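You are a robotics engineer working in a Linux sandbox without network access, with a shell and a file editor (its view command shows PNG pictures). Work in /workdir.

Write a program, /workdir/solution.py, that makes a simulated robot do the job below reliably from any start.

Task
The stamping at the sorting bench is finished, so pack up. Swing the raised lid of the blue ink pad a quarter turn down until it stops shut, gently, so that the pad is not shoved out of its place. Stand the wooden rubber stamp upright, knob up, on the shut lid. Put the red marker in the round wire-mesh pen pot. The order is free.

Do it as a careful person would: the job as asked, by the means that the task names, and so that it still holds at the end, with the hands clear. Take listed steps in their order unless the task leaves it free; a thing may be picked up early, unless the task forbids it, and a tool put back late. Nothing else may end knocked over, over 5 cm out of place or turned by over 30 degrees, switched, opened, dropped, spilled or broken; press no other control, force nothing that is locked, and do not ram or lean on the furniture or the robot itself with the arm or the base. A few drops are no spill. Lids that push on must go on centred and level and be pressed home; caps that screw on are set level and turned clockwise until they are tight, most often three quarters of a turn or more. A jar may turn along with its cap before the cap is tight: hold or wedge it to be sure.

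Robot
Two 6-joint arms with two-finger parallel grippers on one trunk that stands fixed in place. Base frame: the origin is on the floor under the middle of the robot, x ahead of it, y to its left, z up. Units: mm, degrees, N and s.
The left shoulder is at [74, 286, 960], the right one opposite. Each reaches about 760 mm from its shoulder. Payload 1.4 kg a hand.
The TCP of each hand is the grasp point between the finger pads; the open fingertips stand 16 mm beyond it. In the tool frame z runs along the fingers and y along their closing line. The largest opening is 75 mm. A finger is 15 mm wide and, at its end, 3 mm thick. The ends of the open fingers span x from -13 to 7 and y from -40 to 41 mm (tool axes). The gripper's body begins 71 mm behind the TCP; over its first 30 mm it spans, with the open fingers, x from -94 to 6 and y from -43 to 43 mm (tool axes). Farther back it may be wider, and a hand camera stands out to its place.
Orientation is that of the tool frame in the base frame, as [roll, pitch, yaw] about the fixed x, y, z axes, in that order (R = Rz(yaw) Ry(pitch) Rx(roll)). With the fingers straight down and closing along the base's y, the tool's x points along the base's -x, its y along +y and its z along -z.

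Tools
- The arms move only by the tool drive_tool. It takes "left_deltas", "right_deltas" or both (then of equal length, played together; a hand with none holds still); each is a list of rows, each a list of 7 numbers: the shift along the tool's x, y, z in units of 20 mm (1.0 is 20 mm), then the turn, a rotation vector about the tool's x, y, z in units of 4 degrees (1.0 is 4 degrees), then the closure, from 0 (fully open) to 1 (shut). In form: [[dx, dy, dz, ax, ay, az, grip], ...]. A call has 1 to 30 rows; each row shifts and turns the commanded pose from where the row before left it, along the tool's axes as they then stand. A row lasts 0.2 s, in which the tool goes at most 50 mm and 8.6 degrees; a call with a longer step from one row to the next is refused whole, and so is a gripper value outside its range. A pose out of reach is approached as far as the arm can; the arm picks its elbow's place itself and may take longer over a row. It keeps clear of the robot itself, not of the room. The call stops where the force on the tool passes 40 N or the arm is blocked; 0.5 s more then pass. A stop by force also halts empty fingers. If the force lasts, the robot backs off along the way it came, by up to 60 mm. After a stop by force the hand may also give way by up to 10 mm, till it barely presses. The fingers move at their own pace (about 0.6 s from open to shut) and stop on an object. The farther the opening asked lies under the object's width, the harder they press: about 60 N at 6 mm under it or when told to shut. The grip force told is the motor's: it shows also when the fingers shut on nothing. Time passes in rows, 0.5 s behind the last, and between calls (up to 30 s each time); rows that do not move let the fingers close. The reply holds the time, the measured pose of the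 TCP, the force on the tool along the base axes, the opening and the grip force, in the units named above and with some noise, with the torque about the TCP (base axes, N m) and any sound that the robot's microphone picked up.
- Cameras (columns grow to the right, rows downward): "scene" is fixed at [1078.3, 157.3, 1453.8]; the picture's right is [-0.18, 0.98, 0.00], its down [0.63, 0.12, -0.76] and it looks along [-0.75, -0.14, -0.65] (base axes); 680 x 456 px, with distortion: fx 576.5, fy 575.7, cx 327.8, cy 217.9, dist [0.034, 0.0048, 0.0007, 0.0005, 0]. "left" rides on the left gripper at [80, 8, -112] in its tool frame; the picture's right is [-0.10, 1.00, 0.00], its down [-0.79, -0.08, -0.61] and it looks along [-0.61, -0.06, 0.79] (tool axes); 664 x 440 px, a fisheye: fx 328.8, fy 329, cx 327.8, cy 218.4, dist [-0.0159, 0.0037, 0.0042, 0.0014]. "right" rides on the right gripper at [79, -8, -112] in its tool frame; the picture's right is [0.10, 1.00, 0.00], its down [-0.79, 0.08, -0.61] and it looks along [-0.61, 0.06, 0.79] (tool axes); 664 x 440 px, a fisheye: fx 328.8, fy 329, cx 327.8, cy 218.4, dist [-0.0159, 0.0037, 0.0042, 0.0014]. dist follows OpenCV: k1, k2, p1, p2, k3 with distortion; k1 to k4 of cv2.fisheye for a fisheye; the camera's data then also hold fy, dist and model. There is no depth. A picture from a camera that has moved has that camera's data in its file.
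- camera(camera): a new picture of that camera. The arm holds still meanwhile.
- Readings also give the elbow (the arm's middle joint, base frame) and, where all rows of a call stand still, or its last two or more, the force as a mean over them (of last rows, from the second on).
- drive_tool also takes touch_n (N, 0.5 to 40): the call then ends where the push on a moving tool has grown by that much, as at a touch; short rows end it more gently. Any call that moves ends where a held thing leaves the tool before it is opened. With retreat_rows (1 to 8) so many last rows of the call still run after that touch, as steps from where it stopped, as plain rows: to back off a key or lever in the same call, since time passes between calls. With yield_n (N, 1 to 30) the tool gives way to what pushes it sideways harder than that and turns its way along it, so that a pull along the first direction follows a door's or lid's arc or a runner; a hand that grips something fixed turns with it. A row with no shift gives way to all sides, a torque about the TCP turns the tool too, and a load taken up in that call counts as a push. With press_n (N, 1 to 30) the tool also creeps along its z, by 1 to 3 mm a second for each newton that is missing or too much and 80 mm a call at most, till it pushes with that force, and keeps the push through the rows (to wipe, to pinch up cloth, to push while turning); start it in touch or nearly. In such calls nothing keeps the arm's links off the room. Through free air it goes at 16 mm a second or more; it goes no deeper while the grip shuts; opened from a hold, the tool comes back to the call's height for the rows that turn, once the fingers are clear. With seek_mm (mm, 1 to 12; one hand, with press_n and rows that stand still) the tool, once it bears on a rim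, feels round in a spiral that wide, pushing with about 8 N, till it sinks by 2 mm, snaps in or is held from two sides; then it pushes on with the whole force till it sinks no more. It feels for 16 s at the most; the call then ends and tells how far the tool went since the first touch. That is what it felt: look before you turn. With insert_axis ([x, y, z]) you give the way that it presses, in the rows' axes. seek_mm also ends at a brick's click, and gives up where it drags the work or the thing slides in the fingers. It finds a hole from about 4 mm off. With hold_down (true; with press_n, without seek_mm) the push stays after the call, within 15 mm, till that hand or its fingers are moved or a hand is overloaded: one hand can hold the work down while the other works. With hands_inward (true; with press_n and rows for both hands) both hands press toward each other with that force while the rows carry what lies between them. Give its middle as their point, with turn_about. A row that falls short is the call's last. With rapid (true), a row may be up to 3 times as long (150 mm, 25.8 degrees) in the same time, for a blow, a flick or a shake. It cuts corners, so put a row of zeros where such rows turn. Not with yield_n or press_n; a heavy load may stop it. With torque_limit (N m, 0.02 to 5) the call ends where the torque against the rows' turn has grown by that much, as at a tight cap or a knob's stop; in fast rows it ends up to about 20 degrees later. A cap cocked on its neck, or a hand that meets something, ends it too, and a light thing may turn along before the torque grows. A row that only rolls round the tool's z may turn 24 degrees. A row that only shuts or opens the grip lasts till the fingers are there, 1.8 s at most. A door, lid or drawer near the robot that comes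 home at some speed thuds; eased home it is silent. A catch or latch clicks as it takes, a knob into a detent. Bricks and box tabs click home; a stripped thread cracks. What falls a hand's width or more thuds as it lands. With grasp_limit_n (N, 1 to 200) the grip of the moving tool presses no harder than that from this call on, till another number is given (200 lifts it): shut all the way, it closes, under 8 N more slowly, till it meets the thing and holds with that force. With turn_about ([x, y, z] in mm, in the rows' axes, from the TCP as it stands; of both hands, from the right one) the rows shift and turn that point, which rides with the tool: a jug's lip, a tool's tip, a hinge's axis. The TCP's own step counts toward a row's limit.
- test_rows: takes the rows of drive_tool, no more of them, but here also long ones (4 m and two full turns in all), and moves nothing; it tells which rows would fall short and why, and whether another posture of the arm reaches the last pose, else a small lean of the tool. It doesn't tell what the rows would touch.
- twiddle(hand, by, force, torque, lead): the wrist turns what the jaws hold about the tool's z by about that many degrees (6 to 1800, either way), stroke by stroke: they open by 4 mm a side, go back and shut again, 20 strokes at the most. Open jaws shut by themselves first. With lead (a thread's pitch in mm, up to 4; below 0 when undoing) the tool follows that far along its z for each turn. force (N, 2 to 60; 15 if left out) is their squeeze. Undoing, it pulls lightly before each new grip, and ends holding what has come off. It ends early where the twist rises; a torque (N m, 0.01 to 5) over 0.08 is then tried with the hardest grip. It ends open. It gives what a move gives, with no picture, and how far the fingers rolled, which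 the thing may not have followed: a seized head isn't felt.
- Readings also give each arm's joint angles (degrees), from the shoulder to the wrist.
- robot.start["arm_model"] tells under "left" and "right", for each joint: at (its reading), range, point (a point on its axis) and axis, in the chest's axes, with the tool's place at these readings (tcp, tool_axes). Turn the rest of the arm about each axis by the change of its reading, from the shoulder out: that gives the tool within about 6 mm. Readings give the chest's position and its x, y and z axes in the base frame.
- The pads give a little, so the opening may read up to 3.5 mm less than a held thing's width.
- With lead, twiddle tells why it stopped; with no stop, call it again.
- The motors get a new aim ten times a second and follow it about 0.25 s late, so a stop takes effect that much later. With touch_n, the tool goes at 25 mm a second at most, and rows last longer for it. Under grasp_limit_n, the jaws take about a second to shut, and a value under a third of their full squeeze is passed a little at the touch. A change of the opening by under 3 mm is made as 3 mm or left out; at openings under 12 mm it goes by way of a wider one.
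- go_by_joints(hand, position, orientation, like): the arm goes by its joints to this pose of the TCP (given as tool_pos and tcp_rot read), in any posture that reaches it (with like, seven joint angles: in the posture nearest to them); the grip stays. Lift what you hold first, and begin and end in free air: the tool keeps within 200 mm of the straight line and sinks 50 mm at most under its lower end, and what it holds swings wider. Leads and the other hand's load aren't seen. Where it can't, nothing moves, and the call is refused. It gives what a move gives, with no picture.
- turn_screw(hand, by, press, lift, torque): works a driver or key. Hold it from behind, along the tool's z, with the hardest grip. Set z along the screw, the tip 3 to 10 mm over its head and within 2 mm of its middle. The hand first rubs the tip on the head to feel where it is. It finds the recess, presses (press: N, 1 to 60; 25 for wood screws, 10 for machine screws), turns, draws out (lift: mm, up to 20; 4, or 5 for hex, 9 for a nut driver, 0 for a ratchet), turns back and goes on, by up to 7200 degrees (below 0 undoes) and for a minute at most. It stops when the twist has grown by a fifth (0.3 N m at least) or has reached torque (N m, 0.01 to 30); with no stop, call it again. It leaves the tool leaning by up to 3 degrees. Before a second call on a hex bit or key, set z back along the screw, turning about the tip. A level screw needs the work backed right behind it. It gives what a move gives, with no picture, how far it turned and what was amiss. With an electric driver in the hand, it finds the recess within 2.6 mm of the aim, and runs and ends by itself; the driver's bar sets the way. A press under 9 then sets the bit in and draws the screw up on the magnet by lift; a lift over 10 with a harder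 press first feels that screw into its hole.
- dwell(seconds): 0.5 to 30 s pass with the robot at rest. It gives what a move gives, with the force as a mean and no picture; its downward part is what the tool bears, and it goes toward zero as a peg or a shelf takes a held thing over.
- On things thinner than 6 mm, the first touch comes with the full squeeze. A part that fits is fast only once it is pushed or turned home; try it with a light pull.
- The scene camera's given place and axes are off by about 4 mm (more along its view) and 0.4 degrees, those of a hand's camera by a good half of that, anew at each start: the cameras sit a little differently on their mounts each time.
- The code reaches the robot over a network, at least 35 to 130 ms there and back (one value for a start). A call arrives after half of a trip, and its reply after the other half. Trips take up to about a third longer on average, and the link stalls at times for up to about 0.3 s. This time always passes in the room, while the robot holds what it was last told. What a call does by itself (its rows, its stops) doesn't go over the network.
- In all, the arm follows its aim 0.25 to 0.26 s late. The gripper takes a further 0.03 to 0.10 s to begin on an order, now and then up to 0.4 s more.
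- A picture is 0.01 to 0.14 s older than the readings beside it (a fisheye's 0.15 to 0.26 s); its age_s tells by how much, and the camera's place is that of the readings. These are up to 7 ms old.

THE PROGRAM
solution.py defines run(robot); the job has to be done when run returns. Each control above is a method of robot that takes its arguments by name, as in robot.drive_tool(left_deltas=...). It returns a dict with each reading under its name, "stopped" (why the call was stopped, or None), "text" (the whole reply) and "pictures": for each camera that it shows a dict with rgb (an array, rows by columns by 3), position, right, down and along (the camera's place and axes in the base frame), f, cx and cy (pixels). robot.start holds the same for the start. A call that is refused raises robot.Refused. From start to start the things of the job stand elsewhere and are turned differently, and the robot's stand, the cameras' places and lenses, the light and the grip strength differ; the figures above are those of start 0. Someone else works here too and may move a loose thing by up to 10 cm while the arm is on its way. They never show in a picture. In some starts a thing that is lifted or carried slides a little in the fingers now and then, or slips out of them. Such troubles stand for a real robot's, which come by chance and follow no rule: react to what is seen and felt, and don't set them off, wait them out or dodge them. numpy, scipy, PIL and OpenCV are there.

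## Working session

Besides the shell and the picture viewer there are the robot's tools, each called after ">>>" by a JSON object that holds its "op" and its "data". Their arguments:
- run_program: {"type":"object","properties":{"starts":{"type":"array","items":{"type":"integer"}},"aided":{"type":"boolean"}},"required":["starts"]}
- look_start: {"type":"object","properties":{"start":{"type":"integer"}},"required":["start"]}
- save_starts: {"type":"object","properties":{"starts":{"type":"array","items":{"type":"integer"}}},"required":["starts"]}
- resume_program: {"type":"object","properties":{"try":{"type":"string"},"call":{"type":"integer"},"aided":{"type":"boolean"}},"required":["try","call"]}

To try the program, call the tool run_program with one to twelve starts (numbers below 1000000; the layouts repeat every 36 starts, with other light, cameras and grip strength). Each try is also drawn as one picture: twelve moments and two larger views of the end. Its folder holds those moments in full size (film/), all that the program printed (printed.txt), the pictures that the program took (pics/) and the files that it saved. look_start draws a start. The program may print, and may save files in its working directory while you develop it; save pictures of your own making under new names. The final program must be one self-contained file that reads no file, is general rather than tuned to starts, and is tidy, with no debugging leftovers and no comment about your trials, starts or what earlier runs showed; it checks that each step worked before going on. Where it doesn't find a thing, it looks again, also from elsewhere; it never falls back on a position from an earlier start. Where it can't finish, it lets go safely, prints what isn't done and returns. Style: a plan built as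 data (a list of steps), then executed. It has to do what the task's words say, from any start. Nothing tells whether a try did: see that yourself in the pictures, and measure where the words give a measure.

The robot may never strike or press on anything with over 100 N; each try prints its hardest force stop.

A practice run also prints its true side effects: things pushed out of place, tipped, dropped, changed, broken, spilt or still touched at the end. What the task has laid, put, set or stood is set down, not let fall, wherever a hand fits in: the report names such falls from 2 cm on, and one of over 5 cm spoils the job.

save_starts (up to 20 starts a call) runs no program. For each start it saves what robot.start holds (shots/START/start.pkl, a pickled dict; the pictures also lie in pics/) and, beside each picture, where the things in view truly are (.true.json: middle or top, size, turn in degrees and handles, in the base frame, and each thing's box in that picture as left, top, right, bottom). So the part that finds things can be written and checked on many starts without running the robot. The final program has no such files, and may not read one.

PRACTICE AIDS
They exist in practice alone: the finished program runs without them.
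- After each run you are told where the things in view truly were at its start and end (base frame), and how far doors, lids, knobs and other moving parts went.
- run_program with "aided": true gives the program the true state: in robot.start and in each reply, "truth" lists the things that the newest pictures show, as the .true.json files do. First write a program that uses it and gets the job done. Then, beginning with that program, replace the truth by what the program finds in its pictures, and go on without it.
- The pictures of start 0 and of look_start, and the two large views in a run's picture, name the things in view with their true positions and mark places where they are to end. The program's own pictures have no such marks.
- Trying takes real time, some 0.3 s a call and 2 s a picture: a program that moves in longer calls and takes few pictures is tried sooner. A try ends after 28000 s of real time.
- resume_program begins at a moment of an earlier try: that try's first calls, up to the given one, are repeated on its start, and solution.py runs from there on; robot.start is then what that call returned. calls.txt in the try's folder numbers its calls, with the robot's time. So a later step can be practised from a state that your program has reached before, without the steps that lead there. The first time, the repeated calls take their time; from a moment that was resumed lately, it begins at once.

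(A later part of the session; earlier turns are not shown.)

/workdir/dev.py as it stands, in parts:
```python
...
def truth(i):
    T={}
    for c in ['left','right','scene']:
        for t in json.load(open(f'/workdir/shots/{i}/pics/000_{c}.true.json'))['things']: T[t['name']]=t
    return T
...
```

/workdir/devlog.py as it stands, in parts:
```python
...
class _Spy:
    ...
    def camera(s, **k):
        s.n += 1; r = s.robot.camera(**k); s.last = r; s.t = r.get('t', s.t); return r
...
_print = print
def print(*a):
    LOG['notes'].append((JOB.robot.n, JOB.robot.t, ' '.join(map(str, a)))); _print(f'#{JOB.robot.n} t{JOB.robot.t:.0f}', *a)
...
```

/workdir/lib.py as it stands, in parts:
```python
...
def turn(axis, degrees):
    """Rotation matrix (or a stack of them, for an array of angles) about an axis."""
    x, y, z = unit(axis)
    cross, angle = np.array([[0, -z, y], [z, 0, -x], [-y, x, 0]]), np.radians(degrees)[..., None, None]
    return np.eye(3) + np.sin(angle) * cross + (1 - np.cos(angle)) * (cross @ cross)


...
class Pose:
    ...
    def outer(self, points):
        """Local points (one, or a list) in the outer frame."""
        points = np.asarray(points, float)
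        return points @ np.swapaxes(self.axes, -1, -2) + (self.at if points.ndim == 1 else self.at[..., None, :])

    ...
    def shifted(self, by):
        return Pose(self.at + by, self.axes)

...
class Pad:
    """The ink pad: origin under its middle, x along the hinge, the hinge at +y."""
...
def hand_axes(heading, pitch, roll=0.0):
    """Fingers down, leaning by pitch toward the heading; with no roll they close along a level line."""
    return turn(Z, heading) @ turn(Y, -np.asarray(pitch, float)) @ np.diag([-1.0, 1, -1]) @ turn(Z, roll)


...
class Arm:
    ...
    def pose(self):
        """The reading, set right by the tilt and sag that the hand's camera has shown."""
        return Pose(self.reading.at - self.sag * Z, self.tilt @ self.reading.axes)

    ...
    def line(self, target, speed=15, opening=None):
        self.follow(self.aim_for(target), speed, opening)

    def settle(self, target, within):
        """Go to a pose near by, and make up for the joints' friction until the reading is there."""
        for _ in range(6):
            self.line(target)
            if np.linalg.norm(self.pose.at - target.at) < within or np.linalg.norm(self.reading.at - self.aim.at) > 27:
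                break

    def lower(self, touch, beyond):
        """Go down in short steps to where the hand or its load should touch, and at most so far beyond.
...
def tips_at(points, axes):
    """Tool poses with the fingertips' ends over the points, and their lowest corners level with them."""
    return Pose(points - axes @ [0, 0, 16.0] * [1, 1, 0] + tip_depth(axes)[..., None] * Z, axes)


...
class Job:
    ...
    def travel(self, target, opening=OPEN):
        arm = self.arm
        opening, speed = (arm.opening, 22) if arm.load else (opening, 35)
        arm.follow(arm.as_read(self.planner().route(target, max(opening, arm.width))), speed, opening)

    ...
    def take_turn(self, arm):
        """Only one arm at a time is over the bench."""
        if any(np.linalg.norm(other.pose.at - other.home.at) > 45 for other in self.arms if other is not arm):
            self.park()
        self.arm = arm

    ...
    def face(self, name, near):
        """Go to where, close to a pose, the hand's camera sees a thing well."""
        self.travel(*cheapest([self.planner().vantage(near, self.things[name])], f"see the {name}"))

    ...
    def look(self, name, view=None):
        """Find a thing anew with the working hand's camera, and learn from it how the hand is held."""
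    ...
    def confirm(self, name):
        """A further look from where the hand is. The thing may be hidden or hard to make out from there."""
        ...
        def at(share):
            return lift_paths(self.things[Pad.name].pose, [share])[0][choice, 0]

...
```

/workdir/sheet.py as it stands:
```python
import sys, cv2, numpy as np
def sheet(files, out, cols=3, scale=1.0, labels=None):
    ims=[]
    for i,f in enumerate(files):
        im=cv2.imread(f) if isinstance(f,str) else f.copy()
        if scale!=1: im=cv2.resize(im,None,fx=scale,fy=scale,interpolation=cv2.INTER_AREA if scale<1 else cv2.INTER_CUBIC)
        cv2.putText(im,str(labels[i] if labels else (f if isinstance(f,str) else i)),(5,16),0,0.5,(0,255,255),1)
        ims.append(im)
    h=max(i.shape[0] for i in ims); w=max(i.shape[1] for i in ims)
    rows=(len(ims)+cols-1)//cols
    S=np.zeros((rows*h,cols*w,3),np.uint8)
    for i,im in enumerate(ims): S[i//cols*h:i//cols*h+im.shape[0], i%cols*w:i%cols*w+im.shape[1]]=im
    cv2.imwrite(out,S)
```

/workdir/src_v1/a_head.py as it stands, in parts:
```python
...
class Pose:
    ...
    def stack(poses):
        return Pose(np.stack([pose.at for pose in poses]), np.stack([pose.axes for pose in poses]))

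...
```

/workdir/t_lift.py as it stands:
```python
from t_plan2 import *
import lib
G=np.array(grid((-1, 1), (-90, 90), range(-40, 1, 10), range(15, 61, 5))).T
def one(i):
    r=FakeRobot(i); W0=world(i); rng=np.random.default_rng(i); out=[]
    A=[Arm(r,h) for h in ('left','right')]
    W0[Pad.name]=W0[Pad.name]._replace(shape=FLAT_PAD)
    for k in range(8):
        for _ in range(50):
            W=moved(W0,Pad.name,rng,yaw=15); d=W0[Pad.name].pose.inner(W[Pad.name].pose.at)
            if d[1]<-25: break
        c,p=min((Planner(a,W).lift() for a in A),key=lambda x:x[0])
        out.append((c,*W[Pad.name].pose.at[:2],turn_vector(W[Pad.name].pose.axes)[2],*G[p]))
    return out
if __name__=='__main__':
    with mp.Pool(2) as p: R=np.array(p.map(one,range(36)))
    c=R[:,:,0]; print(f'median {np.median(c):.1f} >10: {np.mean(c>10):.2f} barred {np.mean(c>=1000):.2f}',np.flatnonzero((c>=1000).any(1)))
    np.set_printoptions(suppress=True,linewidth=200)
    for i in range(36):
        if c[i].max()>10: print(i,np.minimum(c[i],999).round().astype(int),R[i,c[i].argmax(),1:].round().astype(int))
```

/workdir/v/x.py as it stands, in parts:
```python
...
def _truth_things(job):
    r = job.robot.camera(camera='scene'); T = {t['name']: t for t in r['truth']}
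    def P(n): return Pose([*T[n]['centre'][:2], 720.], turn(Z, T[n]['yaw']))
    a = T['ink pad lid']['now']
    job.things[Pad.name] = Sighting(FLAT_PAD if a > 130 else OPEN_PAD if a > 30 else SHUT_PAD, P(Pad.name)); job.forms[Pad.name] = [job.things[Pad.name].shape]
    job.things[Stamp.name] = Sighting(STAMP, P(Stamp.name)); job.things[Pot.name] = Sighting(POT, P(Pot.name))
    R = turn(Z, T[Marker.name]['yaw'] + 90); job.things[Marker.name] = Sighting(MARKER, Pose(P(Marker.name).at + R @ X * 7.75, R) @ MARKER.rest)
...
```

```bash
cd /workdir; cat src/f_job.py
```

```text
# ---------------------------------------------------------------- the job

class Job:
    def __init__(self, robot):
        self.robot, self.things, self.missed = robot, Things(), {}
        self.forms = {shape.name: [shape] for shape in (OPEN_PAD, POT, MARKER, STAMP)}
        self.arms = [Arm(robot, side) for side in ("left", "right")]

    # ---- moving about

    def planner(self, arm=None):
        return Planner(arm or self.arm, self.things)

    def travel(self, target, opening=OPEN):
        arm = self.arm
        opening, speed = (arm.opening, 22) if arm.load else (opening, 35)
        arm.follow(arm.as_read(self.planner().route(target, max(opening, arm.width))), speed, opening)

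    def park(self):
        for arm in sorted(self.arms, key=lambda arm: arm is not self.arm):
            if np.linalg.norm(arm.pose.at - arm.home.at) > 45:
                self.arm = arm
                self.travel(arm.home)

    def take_turn(self, arm):
        """Only one arm at a time is over the bench."""
        if any(np.linalg.norm(other.pose.at - other.home.at) > 45 for other in self.arms if other is not arm):
            self.park()
        self.arm = arm

    def withdraw(self):
        """Straight up, until hand and load are clear of everything."""
        arm = self.arm
        poses = arm.pose.shifted(np.outer(range(0, 161, 20), Z))
        costs = self.planner().strain(poses, arm.width if arm.load else OPEN, (), arm.load)
        rise = np.argmin(np.maximum(costs + BARRED * (poses.at[:, 2] < BENCH_Z + 120), 4))
        if rise:
            arm.line(poses[rise].shifted(12 * Z), 12)

    def face(self, name, near):
        """Go to where, close to a pose, the hand's camera sees a thing well."""
        self.travel(*cheapest([self.planner().vantage(near, self.things[name])], f"see the {name}"))

    def overlook(self, thing, height, swing=0):
        """Take either empty hand to where it looks down on a thing."""
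        plans = []
        for arm, pitch in product(self.arms, (0, 20, 40)):
            near = Pose([*thing.place[:2], BENCH_Z + height], hand_axes(heading_of(thing.place - arm.base) + swing, pitch))
            cost, pose = self.planner(arm).vantage(near, thing)
            plans.append((cost + pitch / 30 + 3 * (arm is not self.arm), arm, pose))
        arm, pose = cheapest(plans, f"see the {thing.shape.name}")
        self.take_turn(arm)
        self.travel(pose)

    # ---- looking

    def view(self, arm=None):
        """A picture from the scene camera or a hand's. The hand's also shows how its load sits."""
        camera = arm.side if arm else "scene"
        picture = self.robot.camera(camera=camera)["pictures"][camera]
        view = View(picture)
        if arm:
            arm.reading = view.camera @ arm.camera.inverse()
            view.mount(arm)
            view.blind = arm.lens(arm.width).blind
            if arm.load:
                arm.load = arm.load._replace(pose=view.find_held(arm.load.shape, arm.pose, arm.load.grasped))
                view.blind = arm.lens(arm.width, arm.load).blind
        for other in self.arms:
            if other is not arm:
                view.hide_balls(other.balls())
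        return view

    def glance(self):
        """Note what the scene camera sees to have been moved."""
        view = self.view()
        for name, old in self.things.items():
            new = view.find_again(old, [old.shape])
            if new and np.linalg.norm(new.place - old.place) > 45:
                self.things[name] = new

    def locate(self, *names):
        """Find the things whose places are not known: by the scene camera where it is sure, else by a search."""
        lost = [name for name in names if name not in self.things]
        if not lost:
            return self.glance()
        self.park()
        view = self.view()
        guesses = {name: view.find_any(self.forms[name], 400 * X, 750) for name in lost}
        for name, found in guesses.items():
            if found and found[0].score > 1.2 and not (name in self.missed and found[0].matches(self.missed[name], 40)):
                self.things[name] = found[0]
        for name in lost:
            if name not in self.things:
                self.search(name, guesses[name])

    def search(self, name, guesses):
        """Look from above at the likely places, until two pictures from different sides agree on the thing."""
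        places = [*guesses[:1], *filter(None, [self.missed.get(name)]), *self.things.values(), *guesses[1:4]]
        for swing in (0, 35, -35) * 3:
            if not places:
                break
            near = places.pop(0)
            if self.do([(Job.overlook, near, 190, swing)]):
                for found in self.view(self.arm).find_any(self.forms[name], near.place, 260)[:1]:
                    if found.score > 1 and any(found.matches(guess, 35) for guess in guesses):
                        self.things[name] = found
                        return
                    if found.score > 1:
                        guesses, places = [found, *guesses], [found, *places]

    def look(self, name, view=None):
        """Find a thing anew with the working hand's camera, and learn from it how the hand is held."""
        old, view = self.things[name], view or self.view(self.arm)
        new = view.find_again(old, self.forms[name])
        if new is None or new.score < 0.65:
            self.lose(name)
        self.things[name] = new
        if new.shape is not old.shape:
            raise Setback(f"the {name} is not as it was thought to be")
        self.arm.learn(new)
        view.mount(self.arm)
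        return view

    def confirm(self, name):
        """A further look from where the hand is. The thing may be hidden or hard to make out from there."""
        view, old = self.view(self.arm), self.things[name]
        new, in_sight = view.find_again(old, [old.shape]), view.share_seen(old.shape, old.pose) > 0.55
        if new and not new.matches(old):
            self.things[name] = new
            raise Setback(f"the {name} has been moved")
        if in_sight and not new:
            self.lose(name)
        if in_sight and new.score > 0.9:
            self.things[name] = new
            self.arm.learn(new)

    def lose(self, name):
        self.missed[name] = self.things.pop(name)
        raise Setback(f"the {name} is not where it was")

    # ---- handling

    def raise_lid(self):
        """A lid that has fallen flat open is stood up again, pinched so lightly that it can pivot in the fingers."""
        if self.things[Pad.name].shape is not FLAT_PAD:
            return
        choice, arm = cheapest([(*self.planner(arm).lift(), arm) for arm in self.arms], "reach the flat lid")
        self.take_turn(arm)

        def at(share):
            return lift_paths(self.things[Pad.name].pose, [share])[0][choice, 0]

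        self.face(Pad.name, at(0).shifted(110 * Z))
        self.look(Pad.name)
        choice, = cheapest([self.planner().lift()], "reach the flat lid")
        self.travel(at(0).shifted(60 * Z), LIFT_OPENING)
        self.confirm(Pad.name)
        arm.settle(at(0).shifted(25 * Z), 3)
        height = arm.lower(at(0), 12)
        if not -12 < height < 12:
            raise Setback("the fingertip did not find the flat lid")
        arm.sag += height
        try:
            arm.pinch_lightly(Pad.WALL, 0.7, 2.2)
            for share in np.linspace(0.1, 1, 10):
                arm.line(at(share), 6)
        finally:
            arm.grip(LIFT_OPENING, 4)
        pad = self.things[Pad.name] = self.things[Pad.name]._replace(shape=OPEN_PAD)
        arm.line(arm.pose.shifted(pad.pose.axes @ [0, -20, 10]), 10)
        arm.line(arm.pose.shifted(50 * Z))

    def shut_lid(self):
        """Draw the shut fingertips slowly over the hinge from behind the lid, then feel that it lies on the pad."""
        if self.things[Pad.name].shape is SHUT_PAD:
            return
        axes, arm = cheapest([(*self.planner(arm).push(), arm) for arm in self.arms], "reach the lid")
        self.take_turn(arm)

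        def arc():
            return push_path(self.things[Pad.name].pose, axes, np.linspace(PUSH_START, 12, 24))

        self.face(Pad.name, arc()[0].shifted(90 * Z))
        self.look(Pad.name)
        axes, = cheapest([self.planner().push()], "reach the lid")
        self.face(Pad.name, arc()[0].shifted(55 * Z))
        self.confirm(Pad.name)
        self.travel(arc()[0].shifted(50 * Z), 0.0)
        self.confirm(Pad.name)
        arm.settle(arc()[0], 3)
        self.confirm(Pad.name)
        self.forms[Pad.name] = [SHUT_PAD, OPEN_PAD]
        arm.follow(arm.aim_for(arc()), 5)
        pad = self.things[Pad.name] = self.things[Pad.name]._replace(shape=SHUT_PAD)
        arm.lower(push_path(pad.pose, axes, [0])[0], 12)
        arm.line(arm.pose.shifted(60 * Z))

    def bring_near(self, errand):
        """Where neither hand can take a thing straight to its goal, first lay it somewhere better."""
        def least_cost(things):
            return min(Planner(arm, things).carry(errand)[0] for arm in self.arms)

        if least_cost(self.things) < BARRED:
            return
        origin = self.things[errand.name]
        goals, entries, cost = on_bench(self.things, origin, self.things[errand.target].place)
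        cost += [least_cost(Things({**self.things, errand.name: origin._replace(pose=goal)})) for goal in goals]
        relay = errand._replace(target=BENCH, goals=lambda things: (goals, entries, cost))
        self.pick(relay)
        self.set_down(relay)
        self.locate(errand.name)

    def pick(self, errand):
        name = errand.name
        choice, arm = cheapest([(*self.planner(arm).carry(errand), arm) for arm in self.arms], f"take the {name}")
        self.take_turn(arm)

        def grasp():
            return errand.grasps(self.things[name].pose)[0][choice]

        self.face(name, grasp().shifted(100 * Z))
        self.look(name)
        choice, = cheapest([self.planner().carry(errand)], f"take the {name}")
        self.travel(grasp().shifted(50 * Z), errand.wide)
        self.confirm(name)
        arm.settle(grasp().shifted(27 * Z), 3)
        self.confirm(name)
        if grasp().at[2] - tip_depth(grasp().axes) > BENCH_Z + 5:
            arm.settle(grasp().shifted(14 * Z), 2)
            arm.settle(grasp(), 2)
        elif not -12 < arm.lower(grasp(), 12) < 12:
            raise Setback(f"the fingertips did not find the bench beside the {name}")
        held = grasp().inverse() @ self.things[name].pose
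        self.confirm(name)
        arm.grip(0.0, 6)
        origin = self.missed[name] = self.things.pop(name)
        self.forms[name] = errand.forms
        if not errand.width[0] < arm.width < errand.width[1]:
            arm.grip(errand.wide, 4)
            raise Setback(f"the grip on the {name} is {arm.width} mm wide")
        arm.load = Load(origin, held, held)
        arm.line(arm.pose.shifted(60 * Z), 10)

    def set_down(self, errand):
        arm, what = self.arm, f"set the {errand.name} down"

        def hand(stage):
            return errand.goals(self.things)[stage][choice] @ arm.load.pose.inverse()

        self.glance()
        choice, = cheapest([self.planner().set_down(errand, arm.load)], what)
        if errand.target != BENCH:
            self.face(errand.target, hand(ENTRY))
            self.look(errand.target)
            choice, = cheapest([self.planner().set_down(errand, arm.load)], what)
        self.travel(hand(ENTRY))
        if errand.target != BENCH:
            self.confirm(errand.target)
        arm.settle(hand(ENTRY), 4)
        if not -18 < arm.lower(hand(GOAL), 18) < 18:
            raise Setback(f"the {errand.name} did not come to rest at the right height")
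        if errand.target != BENCH:
            self.confirm(errand.target)
        self.let_go(errand.free)

    def let_go(self, opening):
        arm = self.arm
        arm.load = None
        arm.grip(arm.width + 3, 2)
        arm.grip(opening, 5)
        arm.line(arm.pose.backed(50), 10)
        arm.line(arm.pose.shifted(50 * Z), 20)

    def put_back(self):
        """Free the hand: set its load down on the bench, best where it lay."""
        if self.arm.load:
            origin = self.arm.load.origin
            goals = on_bench(self.things, origin, origin.place)
            self.set_down(ERRANDS[origin.shape.name]._replace(target=BENCH, goals=lambda things: goals))

    def put_down_here(self):
        """The last resort to free the hand: straight down until something bears the load."""
        arm = self.arm
        if arm.load:
            try:
                arm.lower(arm.pose.shifted((BENCH_Z - arm.pose.at[2]) * Z), 0)
            finally:
                self.let_go(arm.width + 25)

    # ---- checking

    def check_lid(self):
        """From above, the lid's bright top shows where the felt was. Once shut, it stays so."""
        self.locate(Pad.name)
        self.overlook(self.things[Pad.name], 130)
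        view = self.view(self.arm)
        shut = view.find_again(self.things[Pad.name]._replace(shape=SHUT_PAD), [SHUT_PAD])
        if shut and shut.score > 1.1:
            self.things[Pad.name], self.forms[Pad.name] = shut, [SHUT_PAD]
        else:
            self.look(Pad.name, view)
            raise Setback("the lid is not seen to be shut")

    def require_shut_lid(self):
        if self.things[Pad.name].shape is not SHUT_PAD:
            raise Setback("the lid is not shut")

    def check_marker(self):
        """Its red barrel shows in the pot's mouth, and it is not lying beside the pot."""
        for swing in (0, 40, -40) * (Marker.name not in self.things):
            self.things[Pot.name], self.forms[Pot.name] = self.things[Pot.name]._replace(shape=FULL_POT), [FULL_POT]
            self.overlook(self.things[Pot.name], 225, swing)
            view, pot = self.look(Pot.name), self.things[Pot.name]
            if any(lying.score > 1 and not lying.overlaps(pot) for lying in view.find(MARKER, pot.place, 190)):
                break
            if view.area(RED, pot.pose.outer(ring(Pot.RADIUS, Pot.HEIGHT, 10)[0])) > 100:
                return
        self.things[Pot.name], self.forms[Pot.name] = self.things[Pot.name]._replace(shape=POT), [POT]
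        raise Setback("the marker is not in the pot")

    def check_stamp(self):
        """It stands upright, well inside the lid's edges."""
        for swing in (0, 40) * (Stamp.name not in self.things):
            pad = self.things[Pad.name]
            self.overlook(Sighting(STAMP_ON_LID, pad.pose @ STAMP_ON_LID.rest), 160, swing)
            view = self.view(self.arm)
            for stamp in view.find_any([STAMP_ON_LID, *STAMP_TO_LID.forms[1:]], pad.place, 130)[:1]:
                if stamp.shape is STAMP_ON_LID and stamp.score > 1:
                    view.hide_balls(carried(stamp.pose, Stamp.balls))
                    pad = view.find_again(pad, [SHUT_PAD])
                    if pad and np.all(abs(pad.pose.inner(stamp.pose.at)[:2]) < [32, 22]):
                        self.things[Stamp.name], self.things[Pad.name] = stamp, pad
                        return
        raise Setback("the stamp is not standing on the lid")

    # ---- running a list of actions

    def do(self, actions):
        """Whether all actions went through."""
        try:
            for action, *arguments in actions:
                action(self, *arguments)
        except (Setback, self.robot.Refused) as setback:
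            print(f"setback: {setback}")
            return False
        return True

    def attempt(self, actions):
        """The same, but after a setback the hand is left empty and clear."""
        if self.do(actions):
            return True
        any(self.do(recovery) for recovery in RECOVERIES)
        return False


# ---------------------------------------------------------------- the plan

Step = namedtuple("Step", "title actions checks")
TRIES = 6
PLAN = [
    Step("shut the lid of the ink pad",
         actions=[(Job.locate, Pad.name, Pot.name, Marker.name, Stamp.name),
                  (Job.raise_lid,),
                  (Job.shut_lid,)],
         checks=[(Job.check_lid,)]),
    Step("put the marker in the pen pot",
         actions=[(Job.locate, Pot.name, Marker.name),
                  (Job.bring_near, MARKER_TO_POT),
                  (Job.pick, MARKER_TO_POT),
                  (Job.set_down, MARKER_TO_POT)],
         checks=[(Job.check_marker,)]),
    Step("stand the stamp on the shut lid",
         actions=[(Job.locate, Pad.name, Stamp.name),
                  (Job.require_shut_lid,),
                  (Job.bring_near, STAMP_TO_LID),
                  (Job.pick, STAMP_TO_LID),
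                  (Job.set_down, STAMP_TO_LID)],
         checks=[(Job.check_stamp,)]),
]
RECOVERIES = 3 * [[(Job.withdraw,), (Job.put_back,)]] + [[(Job.put_down_here,)]]


def run(robot):
    job, undone = Job(robot), []
    for step in PLAN:
        for _ in range(TRIES):
            job.attempt(step.actions)
            if job.attempt(step.checks):
                break
        else:
            undone.append(step.title)
    any(job.attempt([(Job.park,)]) for _ in range(3))
    print(f"Not done: {'; '.join(undone)}." if undone else "All done.")
```

```bash
cd /workdir; cat devlog.py mk.sh build.sh ed.py show.py hist.py; cat exp4.py; cat bench.py
```

```text
# ======== development only
import pickle, time, traceback, sys
LOG = dict(views=[], moves=[], notes=[])
def _pp(p): return (np.array(p.at), np.array(p.axes))
def _sn(shape): return [k for k in 'OPEN_PAD FLAT_PAD SHUT_PAD MARKER POT FULL_POT STAMP STAMP_ON_LID STAMP_ON_SIDE STAMP_ON_END'.split() if globals()[k] is shape][0]
def _where(): return [f.name for f in traceback.extract_stack() if f.name in Job.__dict__ or f.name in ('lower', 'settle', 'grip')]
def _sg(s): return s and (_sn(s.shape), _pp(s.pose), s.score, s.tilt, s.sag)
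class _Spy:
    def __init__(s, robot):
        s.robot, s.start, s.Refused, s.n, s.t = robot, robot.start, robot.Refused, 0, 0
        if 'left' not in s.start['pictures']: s.start = dict(s.start, pictures={c: s.camera(camera=c)['pictures'][c] for c in ('left', 'right')})
    def camera(s, **k):
        s.n += 1; r = s.robot.camera(**k); s.last = r; s.t = r.get('t', s.t); return r
    def drive_tool(s, **k):
        s.n += 1; r = s.robot.drive_tool(**k); s.t = r['t']
        side = 'left' if 'left_deltas' in k else 'right'
        a = [x for x in JOB.arms if x.side == side][0]; aim = a.aim
        for row in k[side + '_deltas']: aim = aim @ Pose(np.array(row[:3]) * 20, Rotation.from_rotvec(np.array(row[3:6]) * 4, degrees=True).as_matrix())
        LOG['moves'].append(dict(n=s.n, t=r['t'], side=side, aim=_pp(aim), rows=len(k[side + '_deltas']), pos=r[side + '_tool_pos'], rot=r[side + '_tcp_rot'], F=r[side + '_contact_force'],
            w=r[side + '_gripper_width'], g=r[side + '_grasp_force'], q=r[side + '_joint angles'], stopped=r['stopped'], where=_where(),
            extra={k: v for k, v in r.items() if not k.startswith(('left_', 'right_', 'right joints', 'left joints', 'chest')) and k not in ('text', 't', 'stopped', 'truth', 'pictures')}))
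        return r
    def __getattr__(s, n): return getattr(s.robot, n)
_init = Job.__init__
def _i(self, robot):
    global JOB; JOB = self; _init(self, robot)
Job.__init__ = _i
_view = Job.view
def _v(self, arm=None):
    v = _view(self, arm)
    p = dict(v.picture); p['rgb'] = cv2.imencode('.png', np.asarray(p['rgb'], np.uint8))[1]
    v.entry = dict(n=self.robot.n, t=self.robot.t, cam=arm.side if arm else 'scene', picture=p, tcp=v.tcp, camera=_pp(v.camera), likeliest=v.likeliest, blind=np.packbits(v.blind), truth=self.robot.last.get('truth'), finds=[], notes=[],
        arms={a.side: dict(reading=_pp(a.reading), pose=_pp(a.pose), tilt=a.tilt, sag=a.sag, width=a.width, angles=a.angles, load=a.load and (_sn(a.load.shape), _pp(a.load.pose), _pp(a.load.grasped))) for a in self.arms},
        things={n: _sg(s) for n, s in self.things.items()}, where=_where())
    LOG['views'].append(v.entry); return v
Job.view = _v
def _wrap(name):
    f = getattr(View, name)
    def w(self, *a):
        r = f(self, *a)
        if hasattr(self, 'entry'):
            if name == 'area': self.entry['notes'].append(f'area {r:.0f}')
            else:
                old = a[0] if name == 'find_again' else None
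                self.entry['finds'].append(dict(kind=name, old=_sg(old), new=_sg(r[0] if name == 'find_any' and r else r or None), camera=_pp(self.camera), tcp=self.tcp, share=old and self.share_seen(old.shape, old.pose), offset=old and r and r.offset(old), all=self._all)); 
        self._all = []
        return r
    setattr(View, name, w)
for _n in ('find_again', 'find_any', 'area'): _wrap(_n)
_find = View.find
def _f(self, *a):
    r = _find(self, *a); self._all = getattr(self, '_all', []) + [_sg(x) for x in r]; return r
View.find = _f
_print = print
def print(*a):
    LOG['notes'].append((JOB.robot.n, JOB.robot.t, ' '.join(map(str, a)))); _print(f'#{JOB.robot.n} t{JOB.robot.t:.0f}', *a)
_run = run
def run(robot):
    try: _run(_Spy(robot))
    except Exception: traceback.print_exc(file=sys.stdout)
    finally: pickle.dump(LOG, open('log.pkl', 'wb'))
#!/bin/bash
cd /workdir; ./build.sh; cat lib.py devlog.py $1 > solution.py; python -c "import solution"
#!/bin/bash
cd /workdir; cat src/[a-z]_*.py > ${1:-lib.py}
def sub(p,*pairs):
    p='/workdir/src/'+p; s=open(p).read()
    for a,b in pairs:
        if isinstance(a,tuple): i=s.index(a[0]); a=s[i:s.index(a[1],i)]
        assert s.count(a)==1,(a,s.count(a)); s=s.replace(a,b)
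    open(p,'w').write(s)
"""show.py RUN:START moves [from to] | views [n,...] [scale] | finds"""
from dev import *
import glob, lib
def load(run):
    return pickle.load(open('/workdir/runs/%03d_start%s'%(int(run.split(':')[0]),run.split(':')[1])+'/log.pkl','rb'))
def pic(e):
    p=dict(e['picture']); p['rgb']=cv2.imdecode(p['rgb'],1); return p
def blind(e,p): return np.unpackbits(e['blind'])[:p['rgb'].shape[0]*p['rgb'].shape[1]].reshape(p['rgb'].shape[:2]).astype(bool)
def mkview(e,mask=True):
    p=pic(e); v=View(p)
    if 'camera' in e: v.camera=Pose(*e['camera']); v.likeliest=e['likeliest']
    v.tcp=e['tcp']
    if mask: v.blind=blind(e,p)
    return v
def sg(x): return x and Sighting(getattr(lib,x[0]),Pose(*x[1]),*x[2:])
def seen_pose(tcp,s):
    """pose in the frame of the view's (uncorrected) camera"""
    if tcp is None: return s.pose
    return Pose(tcp+s.tilt.T@(s.pose.at+s.sag*Z-tcp),s.tilt.T@s.pose.axes)
def render(e,gain=1.3,marks=True):
    p=pic(e); im=np.clip(p['rgb'][:,:,::-1]*gain,0,255).astype(np.uint8).copy()
    if not marks: return im
    cs,_=cv2.findContours(blind(e,p).astype(np.uint8),cv2.RETR_LIST,cv2.CHAIN_APPROX_NONE); cv2.drawContours(im,cs,-1,(255,0,255),1)
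    def dots(v,sh,pose,col):
        t=sh.template(pose.inner(v.camera.at),3.5)
        for a,b in zip(*v.project(pose.outer(t.points))): cv2.circle(im,(int(round(a)),int(round(b))),1,col,-1)
    for f in e['finds']:
        v=Lens(p,Pose(*f['camera']))
        if f['new']: s=sg(f['new']); dots(v,s.shape,seen_pose(f['tcp'],s),(0,255,0))
        elif f['old']: s=sg(f['old']); dots(v,s.shape,s.pose,(0,0,255))
    for side,a in e['arms'].items():
        if a['load']: dots(Lens(p,Pose(*e['camera'])),getattr(lib,a['load'][0]),Pose(*a['pose'])@Pose(*a['load'][1]),(0,255,255))
    return im
def tr(e): return {t['name']:t for t in e['truth'] or []} if not isinstance(e['truth'],dict) else e['truth']
np.set_printoptions(legacy="1.25")
if __name__=='__main__':
    L=load(sys.argv[1])
    if sys.argv[2]=='moves':
        lo,hi=(map(int,sys.argv[3:5]) if len(sys.argv)>3 else (0,9999))
        for m in L['moves']:
            if lo<=m['n']<=hi:
                R=Rotation.from_euler('xyz',m['rot'],degrees=True).as_matrix()
                print(m['n'],m['t'],m['side'][0],m['rows'],'/'.join(m['where'][-3:]),m['pos'],'lag',(m['pos']-m['aim'][0]).round(1).tolist(),f"{np.linalg.norm(turn_vector(R@m['aim'][1].T)):.1f}",'F',np.round(m['F']).astype(int).tolist(),'w',m['w'],m['stopped'] or '',m['extra'] or '')
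    elif sys.argv[2]=='finds':
        lo,hi=(map(int,sys.argv[3:5]) if len(sys.argv)>3 else (0,9999))
        for e in L['views']:
            if lo<=e['n']<=hi:
                for f in e['finds']:
                    best={}
                    for x in f['all']: best[x[0]]=max(best.get(x[0],-9),x[2])
                    s=sg(f['new'])
                    print(e['n'],e['cam'],'/'.join(e['where'][-2:]),f['kind'][5:],f['old'] and f['old'][0],'share',f['share'] and round(f['share'],2),'->',s and (f['new'][0],s.place.round().astype(int).tolist(),round(s.score,2),'tilt',round(np.linalg.norm(turn_vector(s.tilt)),1),'sag',round(s.sag,1)),'off',f['offset'] and round(f['offset']),{k:round(v,2) for k,v in best.items()},e['notes'] or '')
    else:
        ns=eval(sys.argv[3]) if len(sys.argv)>3 and sys.argv[3] else None
        E=[e for e in L['views'] if ns is None or e['n'] in ns]
        sc=float(sys.argv[4]) if len(sys.argv)>4 else (0.5 if len(E)>9 else 0.75 if len(E)>4 else 1)
        sheet([render(e,marks=sys.argv[2]=='views') for e in E],'v/s.png',cols=4 if sc<=0.5 else 3 if sc<1 else 2,scale=sc,labels=[f"{e['n']} {e['cam']} {(e['where'] or [''])[-1]}" for e in E]); print([e['n'] for e in E])
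from show import *
L=load(sys.argv[1]); lo,hi=map(int,sys.argv[2:4]); names=sys.argv[4].split(',')
for e in L['views']:
    if lo<=e['n']<=hi:
        T=tr(e); print(e['n'],round(e['t'],1),e['cam'],(e['where'] or [''])[-1],[(t['centre'],t.get('yaw',t.get('now')),t.get('tilt','')) for n in names for k,t in T.items() if k.endswith(n)])

# experiment harness: resumes with the true places as first beliefs
def _truth_things(job):
    r = job.robot.camera(camera='scene'); T = {t['name']: t for t in r['truth']}
    def P(n): return Pose([*T[n]['centre'][:2], 720.], turn(Z, T[n]['yaw']))
    a = T['ink pad lid']['now']
    job.things[Pad.name] = Sighting(FLAT_PAD if a > 130 else OPEN_PAD if a > 30 else SHUT_PAD, P(Pad.name)); job.forms[Pad.name] = [job.things[Pad.name].shape]
    job.things[Stamp.name] = Sighting(STAMP, P(Stamp.name)); job.things[Pot.name] = Sighting(POT, P(Pot.name))
    R = turn(Z, T[Marker.name]['yaw'] + 90); job.things[Marker.name] = Sighting(MARKER, Pose(P(Marker.name).at + R @ X * 7.75, R) @ MARKER.rest)
def _tell(job, cam='scene'):
    job.view(None if cam == 'scene' else job.arm); T = {t['name']: t for t in job.robot.last['truth']}
    print('truth', [(T[n]['centre'], T[n].get('now', T[n].get('yaw'))) for n in ('ink pad', 'ink pad lid') if n in T])
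def _exp(robot):
    job = Job(robot); _truth_things(job)
    job.lift_lid(); _tell(job)
_run = _exp
"""bench.py name tag [every] : best true and best false score round the true place"""
from data import *
from multiprocessing import Pool
NAME={'pad':'ink pad','stamp':'rubber stamp','marker':'red marker','pot':'pen pot'}[sys.argv[1]]
def sn(shape): return [k for k in 'OPEN_PAD FLAT_PAD SHUT_PAD MARKER POT FULL_POT STAMP STAMP_ON_LID STAMP_ON_SIDE STAMP_ON_END'.split() if getattr(lib,k) is shape][0]
def one(x):
    key,e=x; T=tr(e); st=state(T,NAME)
    if not st: return
    sh,pose=st; p=pic(e); l=Lens(p,Pose(*e['camera']) if 'camera' in e else camera_pose(p)); l.blind=blind(e,p)
    share=View.share_seen(l,sh,pose)
    if share<0.55 or (e['cam']!='scene' and np.linalg.norm(l.camera.at-pose.at)>450): return
    v=mkview(e); t=Sighting(sh,pose)
    if NAME=='ink pad' and (s:=state(T,'rubber stamp')) and s[0] is STAMP_ON_LID: v.hide_balls(carried(s[1],Stamp.balls))
    forms=FORMS[NAME] if sh is not STAMP_ON_LID else (STAMP_ON_LID,STAMP_ON_SIDE)
    F=[s for f in forms for s in v.find(f,t.place,130)]
    good=lambda s: s.shape is sh and s.offset(t)<(45 if e['cam']!='scene' else 25)
    pos=max([s for s in F if good(s)],key=lambda s:s.score,default=None)
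    near=lambda s: np.linalg.norm(s.place-t.place)<40
    form=max([s.score for s in F if s.shape is not sh],default=0)
    far=max([s.score for s in F if s.shape is sh and not good(s) and (pos is None or s.offset(pos)>25)],default=0)
    return dict(key=key,n=e['n'],scene=e['cam']=='scene',shape=sn(sh),share=share,pos=pos.score if pos else 0,form=form,far=far,where=e['where'][-1],err=pos and pos.offset(t))
def report(R):
    for shape,scene in sorted({(r['shape'],r['scene']) for r in R}):
        Q=[r for r in R if r['shape']==shape and r['scene']==scene]; g=lambda k: np.array([r[k] for r in Q])
        print(shape,'scene' if scene else 'hand',len(Q),'pos',np.percentile(g('pos'),[0,5,25,50]).round(2),'form',np.percentile(g('form'),[50,95,100]).round(2),'far',np.percentile(g('far'),[50,95,100]).round(2),
              'margin',np.percentile(g('pos')-np.maximum(g('form'),g('far')),[0,5,25]).round(2),'err',np.percentile([r['err'] or 0 for r in Q],[50,95]).round(1))
        print('    worst',[(r['key'],r['n'],round(r['pos'],2),round(r['form'],2),round(r['far'],2)) for r in sorted(Q,key=lambda r:r['pos']-max(r['form'],r['far'],0.7))[:4]])
if __name__=='__main__':
    every=int(sys.argv[3]) if len(sys.argv)>3 else 1
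    R=[r for r in Pool(2).map(one,[*entries(),*shots()][::every],4) if r]; pickle.dump(R,open(f'v/b_{sys.argv[1]}_{sys.argv[2]}.pkl','wb')); report(R)
```

```bash
cd /workdir; export OMP_NUM_THREADS=1 OPENBLAS_NUM_THREADS=1; ./build.sh; (nohup python bench.py pad w6 > v/bench_pad_w6.txt 2>&1 &); cat exp8.py; ls runs/024* runs/025*; cat runs/025*/printed.txt | cut -c1-220 | head -40; cat data.py | head -50
```

```text
def _lid(job):
    r = job.robot.robot.camera(camera='scene' if job.arm.pose.at[2] > 900 else job.arm.side); T = {t['name']: t for t in r['truth']}
    return T['ink pad']['centre'], T['ink pad']['yaw'], T['ink pad lid']['now']
def _tip(pad, axes, r, e, w=75.):
    r, e = np.asarray(r, float), np.radians(e)
    tips = [0, 36, 8.] + np.stack([0 * r, r * np.cos(e), r * np.sin(e)], -1)
    finger = -np.sign(axes[2, 1]) * w / 2 * axes[:, 1]
    return tips_at(pad.outer(tips) - finger, axes)
def _exp(robot):
    job = Job(robot); _truth_things(job); self = job
    arm = self.arms[1]; self.take_turn(arm)
    for slope, speed, intr in ((25, 12, 4), (25, 12, 8), (25, 25, 8), (25, 6, 8)):
        pad = lambda: self.things[Pad.name].pose
        axes = pad().axes @ turn(X, -slope) @ hand_axes(0, 24)
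        self.face(Pad.name, _tip(pad(), axes, 80, -5.8).shifted(110 * Z)); self.look(Pad.name)
        self.travel(_tip(pad(), axes, 80, -5.8).shifted(60 * Z)); self.confirm(Pad.name)
        arm.settle(_tip(pad(), axes, 80, -5.8).shifted(25 * Z), 3)
        h = arm.lower(_tip(pad(), axes, 80, -5.8), 12); arm.sag += h; a = _lid(self)
        arm.line(arm.pose.shifted(4 * Z), 5)
        arm.line(_tip(pad(), axes, 72, -6.4), 3); b = _lid(self)
        e = np.array([-6.4, -5.5, 0, 5, 10, 20, 30, 45, 60, 75, 90, 100]); r = np.interp(e, [-6.4, -5.5, 55, 90], [72, 68, 69 - intr, 58])
        arm.follow(arm.aim_for(_tip(pad(), axes, r, e)), speed); c = _lid(self)
        _print(slope, speed, intr, round(h, 1), a, b, c)
        if c[2] < 170: break
        arm.line(arm.pose.shifted(50 * Z))
_run = _exp
runs/024_start19:
calls.txt
film
film.png
log.pkl
pics
printed.txt
solution.py

runs/025_start19:
calls.txt
film
film.png
log.pkl
pics
printed.txt
solution.py
25 12 4 8.7 ([565.0, -177.0, 726.0], 9.0, 180.0) ([565.0, -178.0, 726.0], 9.0, 180.0) ([566.0, -186.0, 726.0], 11.0, 180.0)
25 12 8 7.5 ([566.0, -186.0, 726.0], 11.0, 180.0) ([566.0, -186.0, 726.0], 11.0, 180.0) ([569.0, -201.0, 726.0], 12.0, 180.0)
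25 25 8 6.2 ([569.0, -201.0, 726.0], 12.0, 180.0) ([570.0, -202.0, 726.0], 11.0, 180.0) ([572.0, -216.0, 726.0], 12.0, 180.0)
25 6 8 5.6 ([572.0, -216.0, 726.0], 12.0, 180.0) ([572.0, -216.0, 726.0], 12.0, 180.0) ([575.0, -227.0, 726.0], 14.0, 180.0)
from show import *
def entries(pattern=('009*','01*','02*','03*')):
    for d in sorted(sum((glob.glob('/workdir/runs/'+p) for p in pattern),[])):
        try: L=pickle.load(open(d+'/log.pkl','rb'))
        except FileNotFoundError: continue
        for e in L['views']:
            if e['truth']: yield d.split('/')[-1].replace('_start',':').lstrip('0'),e
def shots():
    for i in range(36):
        p=dict(pickle.load(open(f'/workdir/shots/{i}/start.pkl','rb'))['pictures']['scene']); b=Lens(p,camera_pose(p)).blind
        p['rgb']=cv2.imencode('.png',np.asarray(p['rgb'],np.uint8))[1]
        T=truth(i); T.setdefault('ink pad lid',{'now':85})
        yield f's:{i}',dict(n=0,cam='scene',picture=p,tcp=None,blind=np.packbits(b),truth=T,where=['shot'])
def state(T,name):
    """true (shape,pose) if at rest in a known form"""
    if name not in T: return None
    t=T[name]
    if name=='ink pad':
        if 'ink pad lid' not in T: return None
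        a=T['ink pad lid']['now']; sh=OPEN_PAD if 65<a<100 else SHUT_PAD if a<3 else FLAT_PAD if a>170 else None
        return sh and (sh,true_pose(T,sh))
    if name=='rubber stamp':
        z=t['foot_top_z'][0]
        if t['tilt']<3 and abs(z-720)<2: return STAMP,true_pose(T,STAMP)
        if t['tilt']<3 and abs(z-735)<2: return STAMP_ON_LID,true_pose(T,STAMP)@STAMP_ON_LID.rest
        return None
    if name=='red marker': return (MARKER,true_pose(T,MARKER)) if t['tilt']>85 and t['centre'][2]<730 else None
    return POT,true_pose(T,POT)
```

```bash
cd /workdir; sed -i 's/job.lift_lid()/job.raise_lid()/' exp4.py; cat > exp9.py <<'EOF'
def _lid(job):
    r = job.robot.robot.camera(camera='scene' if job.arm.pose.at[2] > 900 else job.arm.side); T = {t['name']: t for t in r['truth']}
    return np.array(T['ink pad']['centre']), T['ink pad']['yaw'], T['ink pad lid']['now']
def _tip(pad, axes, r, e, w=75.):
    r, e = np.asarray(r, float), np.radians(e)
    tips = [0, 36, 8.] + np.stack([0 * r, r * np.cos(e), r * np.sin(e)], -1)
    finger = -np.sign(axes[2, 1]) * w / 2 * axes[:, 1]
    return tips_at(pad.outer(tips) - finger, axes)
def _exp(robot):
    job = Job(robot); _truth_things(job); self = job
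    arm = self.arms[1]; self.take_turn(arm)
    for slope, inward, up in ((25, 2, 3),):
        pad = lambda: self.things[Pad.name].pose
        axes = pad().axes @ turn(X, -slope) @ hand_axes(0, 24)
        self.face(Pad.name, _tip(pad(), axes, 80, -5.8).shifted(110 * Z)); self.look(Pad.name)
        self.travel(_tip(pad(), axes, 80, -5.8).shifted(60 * Z)); self.confirm(Pad.name)
        arm.settle(_tip(pad(), axes, 80, -5.8).shifted(25 * Z), 3)
        h = arm.lower(_tip(pad(), axes, 80, -5.8), 12); arm.sag += h; a = _lid(self); p0 = arm.pose.at; A = pad().axes
        def tell(tag):
            b = _lid(self); _print(tag, 'hand', ((arm.pose.at - p0) @ A).round(1), 'lag', ((arm.reading.at - arm.aim.at) @ A).round(1), 'pad', ((b[0] - a[0]) @ A).round(), b[1], 'lid', b[2]); return b
        arm.line(arm.pose.shifted(4 * Z), 5); tell('up')
        for i in range(10):
            arm.line(arm.pose.shifted(A @ [0, -3, 0]), 3); b = tell('in')
            if np.linalg.norm(b[0] - a[0]) > 1.5: break
        for i in range(14):
            arm.line(arm.pose.shifted(A @ [0, -inward, up]), 3); b = tell('lift')
        arm.line(arm.pose.shifted(50 * Z))
_run = _exp
EOF
cat exp4.py exp9.py > v/x.py; ./mk.sh v/x.py
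```

```text
(no output)
```

>>> {"op": "resume_program", "data": {"try": "011_start19", "call": 18, "aided": true}}

```text
start 19: the program ran to its end; ended at 107 s after 62 calls; force stops 0; side effects: none; picture: runs/026_start19/film.png
truly, at the start (base frame, mm): ink pad lid middle [500.0, -94.0, 764.0], turned to 85.0 degrees (shut 0.0, open 180.0); rubber stamp middle [351.0, -317.0, 759.0], turned 153.0 degrees; ink pad middle [500.0, -133.0, 726.0], turned 0.0 degrees; red marker middle [515.0, 55.0, 727.0], turned -90.0 degrees; pen pot middle [347.0, 146.0, 769.0], turned 17.0 degrees; marker cap middle [581.0, 55.0, 727.0], turned -90.0 degrees
truly, at the end (base frame, mm): ink pad lid middle [554.0, -127.0, 723.0], turned to 180.0 degrees (shut 0.0, open 180.0); rubber stamp middle [351.0, -317.0, 759.0], turned 153.0 degrees; ink pad middle [570.0, -198.0, 726.0], turned 12.0 degrees; red marker middle [515.0, 55.0, 727.0], turned -90.0 degrees; pen pot middle [347.0, 146.0, 769.0], turned 17.0 degrees; marker cap middle [581.0, 55.0, 727.0], turned -90.0 degrees; oblong clear tub middle [749.0, -9.0, 754.0], turned -92.0 degrees; oblong transfer offcut middle [750.0, -277.0, 725.0], its own corners [[735.0, -252.0, 724.0], [737.0, -304.0, 724.0], [765.0, -303.0, 724.0], [763.0, -251.0, 724.0]], 100% lying open; cut-out transfer middle [773.0, -261.0, 725.0], its own corners [[746.0, -236.0, 724.0], [747.0, -285.0, 726.0], [799.0, -267.0, 724.0], [799.0, -254.0, 724.0]], 100% lying open; pointed transfer offcut middle [786.0, -311.0, 724.0], its own corners [[771.0, -301.0, 724.0], [771.0, -301.0, 724.0], [797.0, -323.0, 724.0], [800.0, -302.0, 724.0]], 100% lying open; coral bowl middle [914.0, -161.0, 763.0], turned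 -90.0 degrees; low clear tub middle [924.0, -4.0, 750.0], turned -90.0 degrees; yellow paper scrap middle [795.0, 172.0, 724.0], its own corners [[786.0, 176.0, 724.0], [793.0, 163.0, 724.0], [803.0, 169.0, 724.0], [796.0, 182.0, 724.0]], 100% lying open; blank grey slip middle [743.0, -493.0, 731.0], its own corners [[731.0, -466.0, 730.0], [734.0, -521.0, 730.0], [755.0, -520.0, 730.0], [752.0, -465.0, 729.0]], 100% lying open; yellow paper scrap middle [831.0, 158.0, 724.0], its own corners [[828.0, 167.0, 724.0], [823.0, 153.0, 724.0], [834.0, 149.0, 724.0], [839.0, 163.0, 724.0]], 100% lying open
truly, parts that move: ink pad lid turns from 0 (shut) to 180 (open) degrees: 85 at the start, 85 to 180 on the way, 180 at the end
up hand [-0.2 -0.2 -0.4] lag [ 8.6 -0.1 -0.8] pad [0. 0. 0.] 9.0 lid 180.0
in hand [-1.1 -1.  -0.1] lag [ 7.8  2.  -0.5] pad [0. 0. 0.] 9.0 lid 180.0
in hand [-2.  -2.6 -0.1] lag [ 6.9  3.5 -0.5] pad [0. 0. 0.] 9.0 lid 180.0
in hand [-2.7 -5.  -0.3] lag [ 6.1  4.1 -0.7] pad [0. 0. 0.] 9.0 lid 180.0
in hand [-3.7 -6.9 -0.5] lag [ 5.2  5.2 -0.9] pad [0. 0. 0.] 9.0 lid 180.0
in hand [-4.3 -8.6 -0.7] lag [ 4.6  6.5 -1.1] pad [-0. -1. -0.] 10.0 lid 180.0
in hand [ -4.2 -11.1  -0.8] lag [ 4.7  6.9 -1.2] pad [ 0. -3. -0.] 10.0 lid 180.0
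lift hand [ -4.3 -17.6  -0.7] lag [ 4.6  2.4 -4.1] pad [  0. -10.  -0.] 10.0 lid 180.0
lift hand [ -5.1 -19.4  -0.3] lag [ 3.8  2.6 -6.7] pad [  1. -12.  -0.] 11.0 lid 180.0
lift hand [ -8.6 -25.2   1.5] lag [ 0.2 -1.1 -7.9] pad [  1. -18.  -0.] 13.0 lid 180.0
lift hand [ -9.  -26.9   3.2] lag [-0.1 -0.9 -9.2] pad [  0. -20.  -0.] 13.0 lid 179.3
lift hand [ -7.7 -28.4   7.3] lag [ 1.2 -0.3 -8.1] pad [  1. -22.  -0.] 12.0 lid 180.0
lift hand [ -7.2 -31.3  10.7] lag [ 1.7 -1.3 -7.7] pad [  1. -22.  -0.] 12.0 lid 180.0
lift hand [ -7.5 -32.8  14.9] lag [ 1.4 -0.7 -6.5] pad [  1. -22.  -0.] 12.0 lid 180.0
lift hand [ -7.3 -34.7  16. ] lag [ 1.5 -0.7 -8.4] pad [  1. -22.  -0.] 12.0 lid 180.0
lift hand [ -7.2 -37.1  19.9] lag [ 1.7 -1.1 -7.5] pad [  1. -22.  -0.] 12.0 lid 180.0
lift hand [ -8.8 -39.   22.9] lag [ 0.1 -0.9 -7.5] pad [  1. -22.  -0.] 12.0 lid 180.0
lift hand [ -8.1 -41.3  25.8] lag [ 0.8 -1.3 -7.6] pad [  1. -22.  -0.] 12.0 lid 180.0
lift hand [ -8.2 -42.9  29. ] lag [ 0.7 -0.9 -7.4] pad [  1. -22.  -0.] 12.0 lid 180.0
lift hand [ -7.1 -45.1  34.4] lag [ 1.8 -1.  -5. ] pad [  1. -22.  -0.] 12.0 lid 180.0
lift hand [ -6.8 -47.7  35.3] lag [ 2.  -1.7 -7.1] pad [  1. -22.  -0.] 12.0 lid 180.0
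```

```bash
cd /workdir; export OMP_NUM_THREADS=1 OPENBLAS_NUM_THREADS=1; cat t_lift2.py; cat dev.py | head -40; python - <<'EOF'
from dev import *
for i in range(36):
    T=truth(i); p=T['ink pad']; c=np.array(p['centre'])
    print(i,c[:2].astype(int).tolist(),int(p['yaw']),end=' | ')
EOF
cat v/bench_pad_w6.txt
```

```text
from t_lift import *
np.set_printoptions(suppress=True,linewidth=200)
for i,x,y,yaw in [(1,572,-150,-8),(2,568,-18,-159),(0,504,-81,84),(5,603,-40,101),(12,645,-75,159),(17,523,-123,110),(24,624,-147,-11),(30,531,-120,-22),(35,585,-79,-21),(23,502,-303,-101)]:
    r=FakeRobot(i); pad=Pose([x,y,720.],turn(Z,yaw)); paths,cost=lift_paths(pad,np.linspace(0,1,5))
    for h in ('left','right'):
        a=Arm(r,h); q,s=a.linkage.inverse(paths); m=np.where(cost<1000,s.min(1),-99); k=m.argmax()
        print(i,h,G[k],'slack',s[k].round(),q[k,s[k].argmin()].round())
print(a.linkage.range, a.base)
import pickle, json, time, sys
from lib import *
from sheet import sheet
def truth(i):
    T={}
    for c in ['left','right','scene']:
        for t in json.load(open(f'/workdir/shots/{i}/pics/000_{c}.true.json'))['things']: T[t['name']]=t
    return T
def true_pose(T,shape):
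    t=T[shape.name]; c=np.array(t['centre'],float)
    if shape.name=='red marker':
        R=turn(Z,t['yaw']+90); return Pose(np.array([*c[:2],720])+R@X*7.75,R)@shape.rest
    return Pose(np.array([*c[:2],720.]),turn(Z,t['yaw']))
def draw(v,shape,pose,r=None,size=400,gain=1.4,spots=True):
    t=shape.template(pose.inner(v.camera.at),3.5)
    u,w=v.project(pose.outer(t.points)); cx,cy=int((u.min()+u.max())/2),int((w.min()+w.max())/2)
    r=r or int(max(np.ptp(u),np.ptp(w))/2*1.25)+3; s=size/(2*r)
    M=np.array([[s,0,size/2-s*cx],[0,s,size/2-s*cy]])
    im=cv2.warpAffine(np.clip(v.picture['rgb'][:,:,::-1]*gain,0,255).astype(np.uint8),M,(size,size),flags=cv2.INTER_CUBIC)
    for a,b in zip(u,w): cv2.circle(im,(int(round(s*(a-cx)+size/2)),int(round(s*(b-cy)+size/2))),1,(0,255,0),-1)
    if spots:
        u,w=v.project(pose.outer(t.spots))
        for a,b,c in zip(u,w,t.colours): cv2.drawMarker(im,(int(s*(a-cx)+size/2),int(s*(b-cy)+size/2)),{WOOD:(0,0,255),RED:(0,255,255),WHITE:(255,0,0),GREY:(255,255,255),TIN:(255,255,0),CLOTH:(255,128,0)}[c],0,5)
    return im
def perr(shape,p,q):
    d=p.outer(shape.key_spot)-q.outer(shape.key_spot); y=turn_vector(p.axes@q.axes.T)[2]
    per=360 if shape in (OPEN_PAD,FLAT_PAD,MARKER) else 180
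    return d, (0 if shape is POT else (y+per/2)%per-per/2)
FORMS={Pad.name:(OPEN_PAD,SHUT_PAD,FLAT_PAD),Pot.name:(POT,),Marker.name:(MARKER,),Stamp.name:(STAMP,STAMP_ON_SIDE,STAMP_ON_END)}
0 [463, -162] 83 | 1 [544, -98] -9 | 2 [601, -45] -154 | 3 [459, -14] 72 | 4 [433, -155] 150 | 5 [527, -40] 109 | 6 [462, -84] -125 | 7 [418, -126] -87 | 8 [528, -207] -21 | 9 [496, -94] 2 | 10 [596, -149] 86 | 11 [494, -119] 34 | 12 [607, -105] 161 | 13 [223, -457] 147 | 14 [538, -245] 179 | 15 [353, -377] -173 | 16 [572, -119] 138 | 17 [475, -128] 107 | 18 [429, -174] -87 | 19 [500, -133] 0 | 20 [277, -433] -32 | 21 [584, -43] 142 | 22 [537, -14] -143 | 23 [528, -233] -90 | 24 [562, -110] -5 | 25 [530, -181] -145 | 26 [477, -46] -171 | 27 [540, -102] 48 | 28 [642, -254] -5 | 29 [483, -227] 117 | 30 [571, -94] -26 | 31 [537, -204] -125 | 32 [570, -90] 10 | 33 [445, -128] 157 | 34 [423, -39] 170 | 35 [513, -30] -11 | 
```

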